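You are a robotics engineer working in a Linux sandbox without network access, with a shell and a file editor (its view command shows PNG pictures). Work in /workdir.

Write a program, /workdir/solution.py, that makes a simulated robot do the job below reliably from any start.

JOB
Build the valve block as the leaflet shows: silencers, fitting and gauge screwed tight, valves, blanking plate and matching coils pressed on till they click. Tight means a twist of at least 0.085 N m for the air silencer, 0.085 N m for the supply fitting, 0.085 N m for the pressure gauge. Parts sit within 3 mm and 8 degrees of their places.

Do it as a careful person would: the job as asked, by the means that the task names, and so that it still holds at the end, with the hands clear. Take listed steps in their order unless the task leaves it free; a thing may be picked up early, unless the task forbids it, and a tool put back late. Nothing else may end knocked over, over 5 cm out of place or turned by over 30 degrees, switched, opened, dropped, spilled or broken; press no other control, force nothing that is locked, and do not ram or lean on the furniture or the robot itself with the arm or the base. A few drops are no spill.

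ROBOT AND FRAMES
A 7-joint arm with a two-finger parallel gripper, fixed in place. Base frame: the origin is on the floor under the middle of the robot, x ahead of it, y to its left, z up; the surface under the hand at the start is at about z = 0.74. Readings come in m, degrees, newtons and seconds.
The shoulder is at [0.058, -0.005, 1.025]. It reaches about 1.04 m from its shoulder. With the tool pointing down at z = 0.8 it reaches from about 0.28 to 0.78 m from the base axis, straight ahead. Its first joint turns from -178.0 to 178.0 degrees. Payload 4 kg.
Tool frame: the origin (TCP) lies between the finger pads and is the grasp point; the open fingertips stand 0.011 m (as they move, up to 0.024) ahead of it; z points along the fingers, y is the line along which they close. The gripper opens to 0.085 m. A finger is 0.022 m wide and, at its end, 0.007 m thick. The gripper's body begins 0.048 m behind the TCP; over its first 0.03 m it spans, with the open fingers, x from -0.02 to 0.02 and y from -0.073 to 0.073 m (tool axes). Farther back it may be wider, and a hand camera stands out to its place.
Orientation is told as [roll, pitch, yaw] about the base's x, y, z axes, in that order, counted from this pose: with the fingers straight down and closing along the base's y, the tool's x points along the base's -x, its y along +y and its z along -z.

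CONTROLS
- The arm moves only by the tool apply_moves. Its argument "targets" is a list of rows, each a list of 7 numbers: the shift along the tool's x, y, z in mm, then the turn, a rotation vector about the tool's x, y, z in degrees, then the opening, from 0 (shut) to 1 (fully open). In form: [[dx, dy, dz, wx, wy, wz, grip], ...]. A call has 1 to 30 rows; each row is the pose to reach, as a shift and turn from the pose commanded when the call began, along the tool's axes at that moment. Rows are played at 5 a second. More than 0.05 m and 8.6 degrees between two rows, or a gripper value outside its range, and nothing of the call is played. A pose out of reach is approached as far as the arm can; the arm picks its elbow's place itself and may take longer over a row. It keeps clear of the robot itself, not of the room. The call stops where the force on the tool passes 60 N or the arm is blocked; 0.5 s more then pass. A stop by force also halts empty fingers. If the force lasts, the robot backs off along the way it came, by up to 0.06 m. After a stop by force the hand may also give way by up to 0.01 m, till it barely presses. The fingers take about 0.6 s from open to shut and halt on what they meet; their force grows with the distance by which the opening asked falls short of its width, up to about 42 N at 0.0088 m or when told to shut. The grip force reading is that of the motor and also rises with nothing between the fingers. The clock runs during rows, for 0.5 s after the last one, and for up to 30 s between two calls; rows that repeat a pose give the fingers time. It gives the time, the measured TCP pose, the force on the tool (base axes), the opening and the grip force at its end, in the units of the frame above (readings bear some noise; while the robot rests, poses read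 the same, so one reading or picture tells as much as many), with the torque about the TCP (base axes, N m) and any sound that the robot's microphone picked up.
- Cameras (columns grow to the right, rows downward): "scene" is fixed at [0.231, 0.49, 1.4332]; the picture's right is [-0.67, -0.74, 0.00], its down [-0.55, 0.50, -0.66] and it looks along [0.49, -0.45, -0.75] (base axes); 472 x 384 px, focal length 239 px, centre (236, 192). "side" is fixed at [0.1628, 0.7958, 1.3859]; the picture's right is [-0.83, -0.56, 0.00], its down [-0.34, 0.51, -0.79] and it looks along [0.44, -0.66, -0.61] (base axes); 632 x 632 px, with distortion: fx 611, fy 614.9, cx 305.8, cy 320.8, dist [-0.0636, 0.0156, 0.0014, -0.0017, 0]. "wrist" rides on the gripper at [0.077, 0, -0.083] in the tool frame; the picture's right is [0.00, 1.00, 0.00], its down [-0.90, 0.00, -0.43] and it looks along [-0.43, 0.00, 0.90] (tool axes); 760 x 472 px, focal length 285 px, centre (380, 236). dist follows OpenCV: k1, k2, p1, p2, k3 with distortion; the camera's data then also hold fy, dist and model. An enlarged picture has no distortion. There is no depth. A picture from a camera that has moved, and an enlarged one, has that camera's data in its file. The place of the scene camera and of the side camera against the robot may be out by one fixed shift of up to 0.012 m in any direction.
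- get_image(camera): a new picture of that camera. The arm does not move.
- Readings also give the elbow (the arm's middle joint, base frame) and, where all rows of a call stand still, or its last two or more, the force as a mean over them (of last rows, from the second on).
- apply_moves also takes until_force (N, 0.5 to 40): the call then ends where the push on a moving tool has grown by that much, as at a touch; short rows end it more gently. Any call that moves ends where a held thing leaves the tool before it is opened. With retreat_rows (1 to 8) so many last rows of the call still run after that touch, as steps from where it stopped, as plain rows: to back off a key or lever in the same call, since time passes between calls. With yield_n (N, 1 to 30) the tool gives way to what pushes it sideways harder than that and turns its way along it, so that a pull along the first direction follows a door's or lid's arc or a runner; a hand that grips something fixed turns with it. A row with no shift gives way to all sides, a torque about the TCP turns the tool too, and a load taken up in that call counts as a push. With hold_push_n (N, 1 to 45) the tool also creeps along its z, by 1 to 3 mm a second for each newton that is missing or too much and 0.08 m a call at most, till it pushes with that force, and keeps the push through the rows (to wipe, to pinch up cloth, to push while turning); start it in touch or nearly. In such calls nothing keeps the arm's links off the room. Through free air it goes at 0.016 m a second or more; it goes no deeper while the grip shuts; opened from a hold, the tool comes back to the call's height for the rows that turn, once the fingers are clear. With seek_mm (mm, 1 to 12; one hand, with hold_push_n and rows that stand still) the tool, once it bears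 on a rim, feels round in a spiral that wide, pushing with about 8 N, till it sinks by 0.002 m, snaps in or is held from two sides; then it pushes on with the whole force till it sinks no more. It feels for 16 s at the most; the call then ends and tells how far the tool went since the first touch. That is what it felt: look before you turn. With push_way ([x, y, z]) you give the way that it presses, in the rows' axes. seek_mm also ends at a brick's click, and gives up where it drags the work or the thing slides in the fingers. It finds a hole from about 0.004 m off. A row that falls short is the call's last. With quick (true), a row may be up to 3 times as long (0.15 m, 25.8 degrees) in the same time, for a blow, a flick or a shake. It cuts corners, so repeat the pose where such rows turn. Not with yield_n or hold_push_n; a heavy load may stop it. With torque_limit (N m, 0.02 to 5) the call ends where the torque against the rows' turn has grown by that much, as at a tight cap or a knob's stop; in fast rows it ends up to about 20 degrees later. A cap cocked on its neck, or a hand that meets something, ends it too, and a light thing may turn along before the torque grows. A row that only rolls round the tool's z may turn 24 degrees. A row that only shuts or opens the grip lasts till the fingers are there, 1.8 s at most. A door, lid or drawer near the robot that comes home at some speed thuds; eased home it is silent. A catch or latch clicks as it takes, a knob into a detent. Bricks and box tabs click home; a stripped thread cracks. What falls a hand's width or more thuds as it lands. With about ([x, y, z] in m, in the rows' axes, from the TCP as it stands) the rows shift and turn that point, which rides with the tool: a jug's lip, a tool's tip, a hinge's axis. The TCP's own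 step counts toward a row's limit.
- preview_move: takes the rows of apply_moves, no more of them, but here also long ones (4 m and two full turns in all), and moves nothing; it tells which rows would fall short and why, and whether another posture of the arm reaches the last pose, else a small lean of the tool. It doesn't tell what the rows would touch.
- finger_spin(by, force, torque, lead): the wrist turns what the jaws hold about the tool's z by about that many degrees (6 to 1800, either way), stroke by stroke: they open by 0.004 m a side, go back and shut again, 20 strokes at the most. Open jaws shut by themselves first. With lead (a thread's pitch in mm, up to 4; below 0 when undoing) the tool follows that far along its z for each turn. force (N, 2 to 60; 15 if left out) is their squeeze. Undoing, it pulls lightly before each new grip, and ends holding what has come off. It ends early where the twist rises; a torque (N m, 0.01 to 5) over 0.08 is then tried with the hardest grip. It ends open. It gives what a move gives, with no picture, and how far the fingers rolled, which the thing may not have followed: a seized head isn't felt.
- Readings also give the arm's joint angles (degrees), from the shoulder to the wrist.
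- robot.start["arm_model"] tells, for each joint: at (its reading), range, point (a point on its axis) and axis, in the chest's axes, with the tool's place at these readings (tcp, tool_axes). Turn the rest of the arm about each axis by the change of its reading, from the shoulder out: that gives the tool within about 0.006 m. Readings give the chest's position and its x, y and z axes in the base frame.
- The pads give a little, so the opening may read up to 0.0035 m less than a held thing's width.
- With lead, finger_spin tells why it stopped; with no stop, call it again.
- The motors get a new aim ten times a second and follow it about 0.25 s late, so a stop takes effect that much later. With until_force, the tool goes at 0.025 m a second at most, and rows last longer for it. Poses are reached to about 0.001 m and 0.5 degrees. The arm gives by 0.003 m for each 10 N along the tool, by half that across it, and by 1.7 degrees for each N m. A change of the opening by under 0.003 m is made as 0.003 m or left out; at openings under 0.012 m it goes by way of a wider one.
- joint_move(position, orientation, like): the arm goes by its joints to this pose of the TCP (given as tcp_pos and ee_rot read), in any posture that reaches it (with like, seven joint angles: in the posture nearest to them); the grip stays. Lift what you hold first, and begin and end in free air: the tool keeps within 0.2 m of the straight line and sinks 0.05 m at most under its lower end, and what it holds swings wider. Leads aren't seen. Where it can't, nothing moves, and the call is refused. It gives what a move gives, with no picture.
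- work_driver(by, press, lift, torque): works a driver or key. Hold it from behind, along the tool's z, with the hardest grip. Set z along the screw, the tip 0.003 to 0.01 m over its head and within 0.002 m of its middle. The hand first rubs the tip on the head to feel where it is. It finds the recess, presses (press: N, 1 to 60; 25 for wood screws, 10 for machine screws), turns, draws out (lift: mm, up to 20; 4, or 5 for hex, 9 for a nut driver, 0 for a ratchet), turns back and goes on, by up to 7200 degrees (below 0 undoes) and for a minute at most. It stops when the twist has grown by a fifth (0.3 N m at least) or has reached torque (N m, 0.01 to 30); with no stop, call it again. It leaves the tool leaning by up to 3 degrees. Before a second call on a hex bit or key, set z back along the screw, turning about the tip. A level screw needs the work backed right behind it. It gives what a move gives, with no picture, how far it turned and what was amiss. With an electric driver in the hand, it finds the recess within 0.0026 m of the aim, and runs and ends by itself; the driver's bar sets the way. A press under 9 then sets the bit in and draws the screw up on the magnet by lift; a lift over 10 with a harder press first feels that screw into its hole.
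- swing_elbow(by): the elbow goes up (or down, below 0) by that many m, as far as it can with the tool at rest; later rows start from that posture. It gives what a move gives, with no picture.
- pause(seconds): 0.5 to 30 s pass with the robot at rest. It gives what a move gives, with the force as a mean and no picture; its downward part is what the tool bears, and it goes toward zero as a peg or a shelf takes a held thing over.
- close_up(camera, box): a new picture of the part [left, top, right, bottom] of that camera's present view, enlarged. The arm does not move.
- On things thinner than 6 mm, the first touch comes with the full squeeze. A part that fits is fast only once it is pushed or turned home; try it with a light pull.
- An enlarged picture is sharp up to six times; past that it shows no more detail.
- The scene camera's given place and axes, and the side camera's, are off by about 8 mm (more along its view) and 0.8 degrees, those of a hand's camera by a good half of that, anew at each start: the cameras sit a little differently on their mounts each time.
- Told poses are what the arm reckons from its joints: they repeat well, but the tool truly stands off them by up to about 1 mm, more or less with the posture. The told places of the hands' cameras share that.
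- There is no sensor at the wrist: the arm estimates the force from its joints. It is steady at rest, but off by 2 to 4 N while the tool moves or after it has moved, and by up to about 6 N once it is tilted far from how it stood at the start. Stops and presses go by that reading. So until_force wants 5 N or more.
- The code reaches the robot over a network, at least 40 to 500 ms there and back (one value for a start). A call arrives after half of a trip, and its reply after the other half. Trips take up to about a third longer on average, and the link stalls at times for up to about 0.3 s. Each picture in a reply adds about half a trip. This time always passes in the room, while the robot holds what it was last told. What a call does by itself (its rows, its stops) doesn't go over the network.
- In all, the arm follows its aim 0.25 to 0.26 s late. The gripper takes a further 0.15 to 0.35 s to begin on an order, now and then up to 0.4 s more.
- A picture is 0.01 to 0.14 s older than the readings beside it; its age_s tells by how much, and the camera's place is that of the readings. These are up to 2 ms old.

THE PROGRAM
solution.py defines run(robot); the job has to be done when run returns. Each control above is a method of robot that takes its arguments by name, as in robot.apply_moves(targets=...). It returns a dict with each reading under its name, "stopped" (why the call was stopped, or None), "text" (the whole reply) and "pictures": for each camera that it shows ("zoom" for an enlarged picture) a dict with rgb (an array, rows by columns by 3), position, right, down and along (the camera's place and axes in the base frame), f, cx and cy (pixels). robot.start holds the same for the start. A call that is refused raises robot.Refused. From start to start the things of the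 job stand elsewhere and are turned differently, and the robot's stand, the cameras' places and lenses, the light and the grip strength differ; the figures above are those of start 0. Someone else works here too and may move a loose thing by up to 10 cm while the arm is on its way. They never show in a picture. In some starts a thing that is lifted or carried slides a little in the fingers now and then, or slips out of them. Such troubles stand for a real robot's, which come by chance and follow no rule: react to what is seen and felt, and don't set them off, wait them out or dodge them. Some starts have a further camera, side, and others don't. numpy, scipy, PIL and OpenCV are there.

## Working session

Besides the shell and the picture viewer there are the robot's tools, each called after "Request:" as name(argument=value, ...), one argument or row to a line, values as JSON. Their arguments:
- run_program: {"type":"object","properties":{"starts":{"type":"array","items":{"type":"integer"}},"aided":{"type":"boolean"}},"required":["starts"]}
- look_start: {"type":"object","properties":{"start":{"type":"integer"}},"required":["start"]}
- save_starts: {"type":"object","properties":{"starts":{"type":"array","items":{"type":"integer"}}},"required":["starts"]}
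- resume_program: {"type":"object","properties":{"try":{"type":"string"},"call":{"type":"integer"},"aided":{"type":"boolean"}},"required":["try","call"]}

Start 0 reads:
t: 0.0
tcp_pos: [0.4537, -0.2993, 1.0362]
ee_rot: [0.0, 0.0, 0.0]
force: [0.0, 0.0, 0.0]
moment: [0.0, 0.0, 0.0]
gripper_width: 0.0851
grip_force: 0.1
joint angles: [-22.6, 26.8, 24.3, 75.0, -10.9, 80.5, -133.6]
elbow: [0.235, -0.0791, 1.399]
chest position: [-0.0, -0.0001, 1.0248]
chest axes: [[1.0, 0.0, 0.0], [0.0, 1.0, 0.0], [0.0, 0.0, 1.0]]
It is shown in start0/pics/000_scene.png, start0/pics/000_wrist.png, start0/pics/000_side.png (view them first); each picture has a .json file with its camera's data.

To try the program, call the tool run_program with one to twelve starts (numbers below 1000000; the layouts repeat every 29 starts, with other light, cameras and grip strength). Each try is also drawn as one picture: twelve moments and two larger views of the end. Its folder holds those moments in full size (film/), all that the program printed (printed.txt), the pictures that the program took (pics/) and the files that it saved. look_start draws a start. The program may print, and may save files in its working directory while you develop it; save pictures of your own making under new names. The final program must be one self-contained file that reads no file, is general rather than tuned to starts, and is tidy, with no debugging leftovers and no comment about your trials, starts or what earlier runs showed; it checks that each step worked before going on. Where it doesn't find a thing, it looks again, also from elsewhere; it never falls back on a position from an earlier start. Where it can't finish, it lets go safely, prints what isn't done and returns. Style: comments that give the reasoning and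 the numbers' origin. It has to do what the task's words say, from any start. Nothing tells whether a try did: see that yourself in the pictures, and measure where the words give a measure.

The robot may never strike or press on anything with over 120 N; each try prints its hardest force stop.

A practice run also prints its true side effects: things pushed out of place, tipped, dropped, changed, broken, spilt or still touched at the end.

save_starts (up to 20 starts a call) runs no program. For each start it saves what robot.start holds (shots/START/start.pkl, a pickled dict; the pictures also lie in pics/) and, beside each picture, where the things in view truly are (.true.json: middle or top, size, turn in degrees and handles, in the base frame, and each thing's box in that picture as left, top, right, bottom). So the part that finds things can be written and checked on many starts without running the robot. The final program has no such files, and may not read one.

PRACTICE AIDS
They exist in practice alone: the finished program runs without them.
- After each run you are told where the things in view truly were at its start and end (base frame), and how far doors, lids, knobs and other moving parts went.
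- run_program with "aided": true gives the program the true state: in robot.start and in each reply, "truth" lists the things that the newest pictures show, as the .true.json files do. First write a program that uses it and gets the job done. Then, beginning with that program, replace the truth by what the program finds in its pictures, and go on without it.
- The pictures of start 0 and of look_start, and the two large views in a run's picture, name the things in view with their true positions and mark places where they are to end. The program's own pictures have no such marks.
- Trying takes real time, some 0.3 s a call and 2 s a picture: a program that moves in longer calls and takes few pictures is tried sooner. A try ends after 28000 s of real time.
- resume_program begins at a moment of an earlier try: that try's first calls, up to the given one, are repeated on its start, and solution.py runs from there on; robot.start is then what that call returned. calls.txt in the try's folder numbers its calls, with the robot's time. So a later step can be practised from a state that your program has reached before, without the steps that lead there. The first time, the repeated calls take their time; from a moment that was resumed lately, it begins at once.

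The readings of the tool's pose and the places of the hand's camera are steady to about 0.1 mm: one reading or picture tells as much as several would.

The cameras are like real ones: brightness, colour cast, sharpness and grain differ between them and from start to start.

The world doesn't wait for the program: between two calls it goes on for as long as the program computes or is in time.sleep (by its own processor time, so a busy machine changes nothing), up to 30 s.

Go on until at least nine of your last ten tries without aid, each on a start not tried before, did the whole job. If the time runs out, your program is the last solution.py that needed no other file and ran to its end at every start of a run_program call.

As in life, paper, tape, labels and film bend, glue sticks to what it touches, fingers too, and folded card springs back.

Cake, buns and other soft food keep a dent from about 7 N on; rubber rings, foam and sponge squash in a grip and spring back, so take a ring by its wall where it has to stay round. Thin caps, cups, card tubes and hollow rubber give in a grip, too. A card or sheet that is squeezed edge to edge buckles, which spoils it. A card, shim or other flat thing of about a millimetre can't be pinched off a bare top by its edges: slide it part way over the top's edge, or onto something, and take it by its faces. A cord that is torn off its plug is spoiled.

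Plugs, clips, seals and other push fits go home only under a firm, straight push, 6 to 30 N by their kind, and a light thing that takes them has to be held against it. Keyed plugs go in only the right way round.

```bash
cd /workdir; ls -laR . | head -60; for f in start0/pics/*.json; do echo $f; cat $f; echo; done; nproc; free -g; python3 -c "import sys, cv2, scipy, numpy; print(sys.version, cv2.__version__, scipy.__version__, numpy.__version__)"; pip list 2>/dev/null
```

```text
.:
total 16
drwxr-xr-x  4 agent agent 4096 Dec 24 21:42 .
drwxr-xr-x 22 root  root  4096 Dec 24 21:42 ..
drwxr-xr-x  2 agent agent 4096 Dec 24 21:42 pics
drwxr-xr-x  3 agent agent 4096 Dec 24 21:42 start0

./pics:
total 8
drwxr-xr-x 2 agent agent 4096 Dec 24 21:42 .
drwxr-xr-x 4 agent agent 4096 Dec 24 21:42 ..

./start0:
total 12
drwxr-xr-x 3 agent agent 4096 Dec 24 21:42 .
drwxr-xr-x 4 agent agent 4096 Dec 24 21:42 ..
drwxr-xr-x 2 agent agent 4096 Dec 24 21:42 pics

./start0/pics:
total 1328
drwxr-xr-x 2 agent agent   4096 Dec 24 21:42 .
drwxr-xr-x 3 agent agent   4096 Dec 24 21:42 ..
-rw-r--r-- 1 agent agent    193 Jan  1  1970 000_scene.json
-rw-r--r-- 1 agent agent 311542 Jan  1  1970 000_scene.png
-rw-r--r-- 1 agent agent    276 Jan  1  1970 000_side.json
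-rw-r--r-- 1 agent agent 576473 Jan  1  1970 000_side.png
-rw-r--r-- 1 agent agent    194 Jan  1  1970 000_wrist.json
-rw-r--r-- 1 agent agent 444425 Jan  1  1970 000_wrist.png
start0/pics/000_scene.json
{"position": [0.231, 0.49, 1.4332], "right": [-0.6731, -0.7395, 0.0], "down": [-0.554, 0.5042, -0.6625], "along": [0.49, -0.4459, -0.7491], "f": 239.3, "cx": 236.0, "cy": 192.0, "age_s": 0.098}
start0/pics/000_side.json
{"position": [0.1628, 0.7958, 1.3859], "right": [-0.831, -0.5562, 0.0], "down": [-0.3389, 0.5064, -0.7929], "along": [0.441, -0.6589, -0.6093], "f": 611.0, "cx": 305.8, "cy": 320.8, "fy": 614.9, "dist": [-0.0636, 0.0156, 0.0014, -0.0017, 0], "model": "radial", "age_s": 0.096}
start0/pics/000_wrist.json
{"position": [0.3767, -0.2993, 1.1177], "right": [0.0003, 1.0, -0.0021], "down": [0.9023, 0.0006, 0.431], "along": [0.431, -0.002, -0.9023], "f": 285.1, "cx": 380.0, "cy": 236.0, "age_s": 0.021}
2
               total        used        free      shared  buff/cache   available
Mem:               3           0           3           0           0           3
Swap:              0           0           0
3.13.15 (main, Aug  5 2026, 12:25:43) [GCC 15.3.0] 4.12.0 1.16.1 2.3.5
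```

View /workdir/start0/pics/000_scene.png

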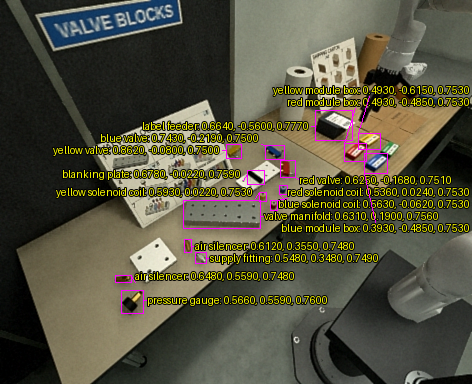

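View /workdir/start0/pics/000_wrist.png

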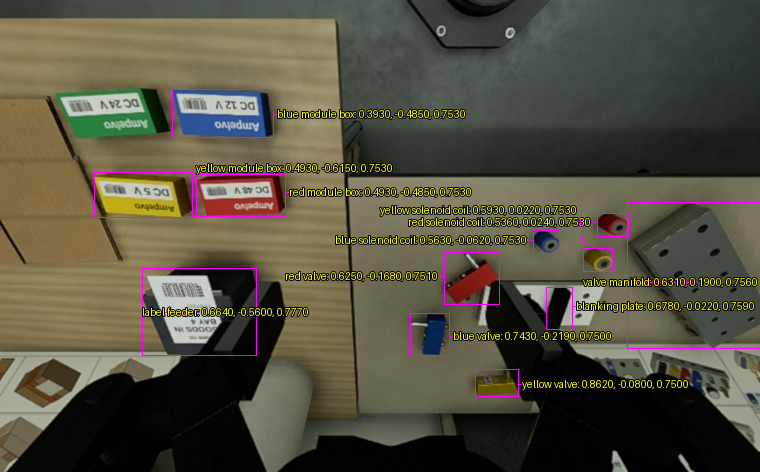

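View /workdir/start0/pics/000_side.png

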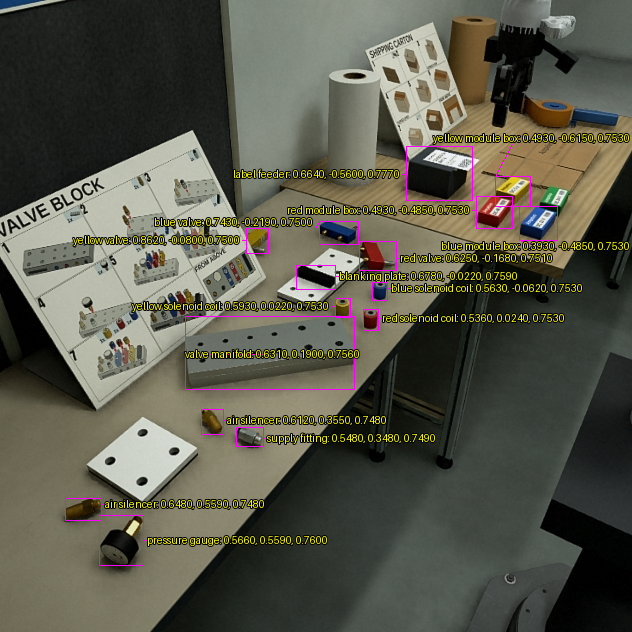

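Request:
save_starts(
  starts=[0,1,2,3,4,5,6,7,8,9,10,11,12,13,14,15,16,17,18,19],
)

```text
shots/0: start.pkl, pics/000_scene.true.json, pics/000_wrist.true.json, pics/000_side.true.json
shots/1: start.pkl, pics/000_scene.true.json, pics/000_wrist.true.json, pics/000_side.true.json
shots/2: start.pkl, pics/000_scene.true.json, pics/000_wrist.true.json, pics/000_side.true.json
shots/3: start.pkl, pics/000_scene.true.json, pics/000_wrist.true.json, pics/000_side.true.json
shots/4: start.pkl, pics/000_scene.true.json, pics/000_wrist.true.json, pics/000_side.true.json
shots/5: start.pkl, pics/000_scene.true.json, pics/000_wrist.true.json, pics/000_side.true.json
shots/6: start.pkl, pics/000_scene.true.json, pics/000_wrist.true.json, pics/000_side.true.json
shots/7: start.pkl, pics/000_scene.true.json, pics/000_wrist.true.json, pics/000_side.true.json
shots/8: start.pkl, pics/000_scene.true.json, pics/000_wrist.true.json, pics/000_side.true.json
shots/9: start.pkl, pics/000_scene.true.json, pics/000_wrist.true.json, pics/000_side.true.json
shots/10: start.pkl, pics/000_scene.true.json, pics/000_wrist.true.json, pics/000_side.true.json
shots/11: start.pkl, pics/000_scene.true.json, pics/000_wrist.true.json, pics/000_side.true.json
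shots/12: start.pkl, pics/000_scene.true.json, pics/000_wrist.true.json, pics/000_side.true.json
shots/13: start.pkl, pics/000_scene.true.json, pics/000_wrist.true.json, pics/000_side.true.json
shots/14: start.pkl, pics/000_scene.true.json, pics/000_wrist.true.json, pics/000_side.true.json
shots/15: start.pkl, pics/000_scene.true.json, pics/000_wrist.true.json, pics/000_side.true.json
shots/16: start.pkl, pics/000_scene.true.json, pics/000_wrist.true.json, pics/000_side.true.json
shots/17: start.pkl, pics/000_scene.true.json, pics/000_wrist.true.json, pics/000_side.true.json
shots/18: start.pkl, pics/000_scene.true.json, pics/000_wrist.true.json, pics/000_side.true.json
shots/19: start.pkl, pics/000_scene.true.json, pics/000_wrist.true.json, pics/000_side.true.json
```

Request:
look_start(
  start=1,
)

```text
t: 0.0
tcp_pos: [0.4383, -0.3218, 0.9904]
ee_rot: [0.0, 0.0, 0.0]
force: [0.0, 0.0, 0.0]
moment: [0.0, 0.0, 0.0]
gripper_width: 0.0853
grip_force: 0.0
joint angles: [-32.5, 28.0, 12.8, 80.3, -6.3, 72.3, -134.2]
elbow: [0.225, -0.112, 1.396]
chest position: [-0.0, 0.0, 1.0248]
chest axes: [[1.0, 0.0, 0.0], [0.0, 1.0, 0.0], [0.0, 0.0, 1.0]]
pictures: runs/002_start1/pics/000_scene.png, runs/002_start1/pics/000_wrist.png, runs/002_start1/pics/000_side.png
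```

```bash
cd /workdir; ls -R shots/0 runs; cat shots/0/pics/000_scene.true.json; echo; cat shots/0/pics/000_side.true.json | head -c 300; python3 -c "
import pickle
d=pickle.load(open('shots/0/start.pkl','rb'))
for k,v in d.items():
    if k=='pictures':
        for c,p in v.items(): print(c,{a:(b if a!='rgb' else b.shape) for a,b in p.items()})
    else: print(k,':',v)
"
```

```text
runs:
002_start1

runs/002_start1:
pics

runs/002_start1/pics:
000_scene.json
000_scene.png
000_side.json
000_side.png
000_wrist.json
000_wrist.png

shots/0:
pics
start.pkl

shots/0/pics:
000_scene.json
000_scene.png
000_scene.true.json
000_side.json
000_side.png
000_side.true.json
000_wrist.json
000_wrist.png
000_wrist.true.json
{"time_s": 0.0, "things": [{"name": "valve manifold", "centre": [0.631, 0.19, 0.756], "size": [0.26, 0.093, 0.032], "yaw": 46.0, "tilt": 0, "foot_top_z": [0.74, 0.772], "box": [183, 200, 260, 228]}, {"name": "air silencer", "centre": [0.612, 0.355, 0.748], "size": [0.02, 0.017, 0.042], "yaw": -112.0, "tilt": 94, "foot_top_z": [0.739, 0.758], "box": [184, 239, 191, 252]}, {"name": "air silencer", "centre": [0.648, 0.559, 0.748], "size": [0.02, 0.017, 0.042], "yaw": 143.0, "tilt": 94, "foot_top_z": [0.739, 0.758], "box": [115, 275, 131, 282]}, {"name": "supply fitting", "centre": [0.548, 0.348, 0.749], "size": [0.021, 0.018, 0.036], "yaw": 96.0, "tilt": 90, "foot_top_z": [0.74, 0.758], "box": [195, 252, 206, 263]}, {"name": "pressure gauge", "centre": [0.566, 0.559, 0.76], "size": [0.04, 0.04, 0.052], "yaw": -76.0, "tilt": 90, "foot_top_z": [0.74, 0.78], "box": [121, 290, 143, 313]}, {"name": "blue valve", "centre": [0.743, -0.219, 0.75], "size": [0.02, 0.076, 0.065], "yaw": -105.0, "tilt": 90, "foot_top_z": [0.74, 0.76], "box": [265, 145, 284, 159]}, {"name": "red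 valve", "centre": [0.625, -0.168, 0.751], "size": [0.02, 0.076, 0.065], "yaw": -139.0, "tilt": 102, "foot_top_z": [0.734, 0.768], "box": [280, 160, 295, 177]}, {"name": "yellow valve", "centre": [0.862, -0.08, 0.75], "size": [0.02, 0.076, 0.065], "yaw": 175.0, "tilt": 90, "foot_top_z": [0.74, 0.76], "box": [226, 144, 241, 158]}, {"name": "blanking plate", "centre": [0.678, -0.022, 0.759], "size": [0.02, 0.076, 0.024], "yaw": -90.0, "tilt": 0, "foot_top_z": [0.747, 0.771], "box": [247, 170, 264, 184]}, {"name": "blue solenoid coil", "centre": [0.563, -0.062, 0.753], "size": [0.025, 0.025, 0.026], "yaw": -53.0, "tilt": 0, "foot_top_z": [0.74, 0.766], "box": [279, 185, 287, 194]}, {"name": "red solenoid coil", "centre": [0.536, 0.024, 0.753], "size": [0.025, 0.025, 0.026], "yaw": 11.0, "tilt": 0, "foot_top_z": [0.74, 0.766], "box": [270, 200, 277, 210]}, {"name": "yellow solenoid coil", "centre": [0.593, 0.022, 0.753], "size": [0.025, 0.025, 0.026], "yaw": 118.0, "tilt": 0, "foot_top_z": [0.74, 0.766], "box": [259, 192, 266, 201]}, {"name": "red module box", "centre": [0.493, -0.485, 0.753], "size": [0.098, 0.048, 0.026], "yaw": -88.0, "tilt": 0, "foot_top_z": [0.74, 0.766], "box": [344, 143, 366, 161]}, {"name": "blue module box", "centre": [0.393, -0.485, 0.753], "size": [0.098, 0.048, 0.026], "yaw": -92.0, "tilt": 0, "foot_top_z": [0.74, 0.766], "box": [364, 153, 387, 173]}, {"name": "label feeder", "centre": [0.664, -0.56, 0.777], "size": [0.12, 0.118, 0.075], "yaw": -90.0, "tilt": 0, "foot_top_z": [0.74, 0.815], "box": [315, 110, 352, 140]}, {"name": "yellow module box", "centre": [0.493, -0.615, 0.753], "size": [0.098, 0.048, 0.026], "yaw": -94.0, "tilt": 0, "foot_top_z": [0.74, 0.766], "box": [358, 133, 380, 149]}]}
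{"time_s": 0.0, "things": [{"name": "valve manifold", "centre": [0.631, 0.19, 0.756], "size": [0.26, 0.093, 0.032], "yaw": 46.0, "tilt": 0, "foot_top_z": [0.74, 0.772], "box": [185, 316, 354, 389]}, {"name": "air silencer", "centre": [0.612, 0.355, 0.748], "size": [0.02, 0.017, 0.042], "yaw": -112.0stopped : None
text : t: 0.0
tcp_pos: [0.4537, -0.2993, 1.0362]
ee_rot: [0.0, 0.0, 0.0]
force: [0.0, 0.0, 0.0]
moment: [0.0, 0.0, 0.0]
gripper_width: 0.0851
grip_force: 0.1
joint angles: [-22.6, 26.8, 24.3, 75.0, -10.9, 80.5, -133.6]
elbow: [0.235, -0.0791, 1.399]
chest position: [-0.0, -0.0001, 1.0248]
chest axes: [[1.0, 0.0, 0.0], [0.0, 1.0, 0.0], [0.0, 0.0, 1.0]]
t : 0.0
tcp_pos : [0.4537, -0.2993, 1.0362]
ee_rot : [0.0, 0.0, 0.0]
force : [0.0, 0.0, 0.0]
moment : [0.0, 0.0, 0.0]
gripper_width : 0.0851
grip_force : 0.1
joint angles : [-22.6, 26.8, 24.3, 75.0, -10.9, 80.5, -133.6]
elbow : [0.235, -0.0791, 1.399]
chest position : [-0.0, -0.0001, 1.0248]
chest axes : [[1.0, 0.0, 0.0], [0.0, 1.0, 0.0], [0.0, 0.0, 1.0]]
scene {'position': array([0.231 , 0.49  , 1.4332]), 'right': array([-0.6731, -0.7395,  0.    ]), 'down': array([-0.554 ,  0.5042, -0.6625]), 'along': array([ 0.49  , -0.4459, -0.7491]), 'f': 239.3, 'cx': 236.0, 'cy': 192.0, 'age_s': 0.098, 'rgb': (384, 472, 3)}
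wrist {'position': array([ 0.3767, -0.2993,  1.1177]), 'right': array([ 3.0e-04,  1.0e+00, -2.1e-03]), 'down': array([9.023e-01, 6.000e-04, 4.310e-01]), 'along': array([ 0.431 , -0.002 , -0.9023]), 'f': 285.1, 'cx': 380.0, 'cy': 236.0, 'age_s': 0.021, 'rgb': (472, 760, 3)}
side {'position': array([0.1628, 0.7958, 1.3859]), 'right': array([-0.831 , -0.5562,  0.    ]), 'down': array([-0.3389,  0.5064, -0.7929]), 'along': array([ 0.441 , -0.6589, -0.6093]), 'f': 611.0, 'cx': 305.8, 'cy': 320.8, 'fy': 614.9, 'dist': array([-0.0636,  0.0156,  0.0014, -0.0017,  0.    ]), 'model': 'radial', 'age_s': 0.096, 'rgb': (632, 632, 3)}
arm_model : {'at': [-22.61, 26.82, 24.34, 74.98, -10.88, 80.46, -133.62], 'range': [[-175.0, 175.0], [-126.0, 126.0], [-175.0, 175.0], [2.0, 145.0], [-175.0, 175.0], [-117.0, 117.0], [-175.0, 175.0]], 'point': [[0.06, 0.0, -0.1284], [0.0579, -0.005, 0.0], [0.1431, -0.0473, 0.1877], [0.2352, -0.0794, 0.3743], [0.3813, -0.2238, 0.3386], [0.4534, -0.2993, 0.321], [0.4536, -0.2992, 0.1535]], 'axis': [[0.0, 0.0, 1.0], [0.3844, 0.9232, 0.0], [-0.4166, 0.1734, -0.8924], [0.6897, 0.6998, -0.186], [-0.68, 0.7143, 0.1658], [0.7243, 0.6895, 0.0001], [-0.0001, -0.0001, 1.0]], 'slides': [False, False, False, False, False, False, False], 'tcp': [0.4536, -0.2992, 0.0115], 'tool_axes': [[-1.0, 0.0005, -0.0001], [0.0005, 1.0, 0.0001], [0.0001, 0.0001, -1.0]]}
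```

View /workdir/runs/002_start1/pics/000_side.png

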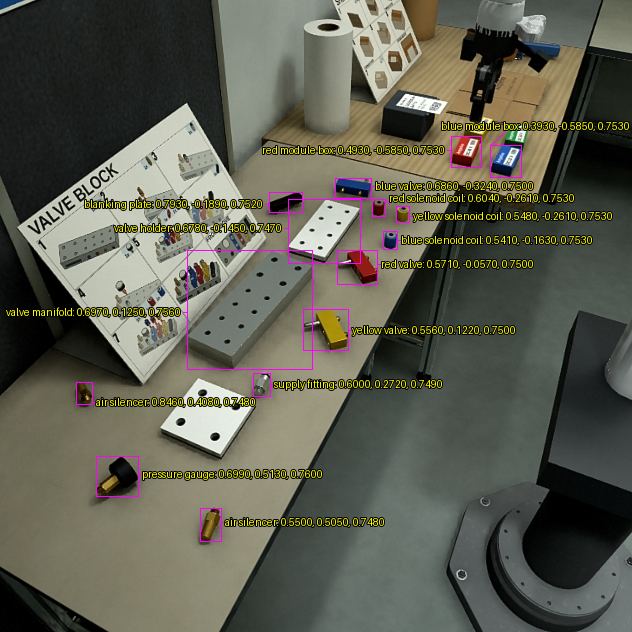

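Request:
save_starts(
  starts=[20,21,22,23,24,25,26,27,28,29,30,31,32,33,34,35,36,37,38,39],
)

```text
shots/20: start.pkl, pics/000_scene.true.json, pics/000_wrist.true.json, pics/000_side.true.json
shots/21: start.pkl, pics/000_scene.true.json, pics/000_wrist.true.json, pics/000_side.true.json
shots/22: start.pkl, pics/000_scene.true.json, pics/000_wrist.true.json, pics/000_side.true.json
shots/23: start.pkl, pics/000_scene.true.json, pics/000_wrist.true.json, pics/000_side.true.json
shots/24: start.pkl, pics/000_scene.true.json, pics/000_wrist.true.json, pics/000_side.true.json
shots/25: start.pkl, pics/000_scene.true.json, pics/000_wrist.true.json, pics/000_side.true.json
shots/26: start.pkl, pics/000_scene.true.json, pics/000_wrist.true.json, pics/000_side.true.json
shots/27: start.pkl, pics/000_scene.true.json, pics/000_wrist.true.json, pics/000_side.true.json
shots/28: start.pkl, pics/000_scene.true.json, pics/000_wrist.true.json, pics/000_side.true.json
shots/29: start.pkl, pics/000_scene.true.json, pics/000_wrist.true.json, pics/000_side.true.json
shots/30: start.pkl, pics/000_scene.true.json, pics/000_wrist.true.json, pics/000_side.true.json
shots/31: start.pkl, pics/000_scene.true.json, pics/000_wrist.true.json, pics/000_side.true.json
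shots/32: start.pkl, pics/000_scene.true.json, pics/000_wrist.true.json, pics/000_side.true.json
shots/33: start.pkl, pics/000_scene.true.json, pics/000_wrist.true.json, pics/000_side.true.json
shots/34: start.pkl, pics/000_scene.true.json, pics/000_wrist.true.json, pics/000_side.true.json
shots/35: start.pkl, pics/000_scene.true.json, pics/000_wrist.true.json, pics/000_side.true.json
shots/36: start.pkl, pics/000_scene.true.json, pics/000_wrist.true.json, pics/000_side.true.json
shots/37: start.pkl, pics/000_scene.true.json, pics/000_wrist.true.json, pics/000_side.true.json
shots/38: start.pkl, pics/000_scene.true.json, pics/000_wrist.true.json, pics/000_side.true.json
shots/39: start.pkl, pics/000_scene.true.json, pics/000_wrist.true.json, pics/000_side.true.json
```

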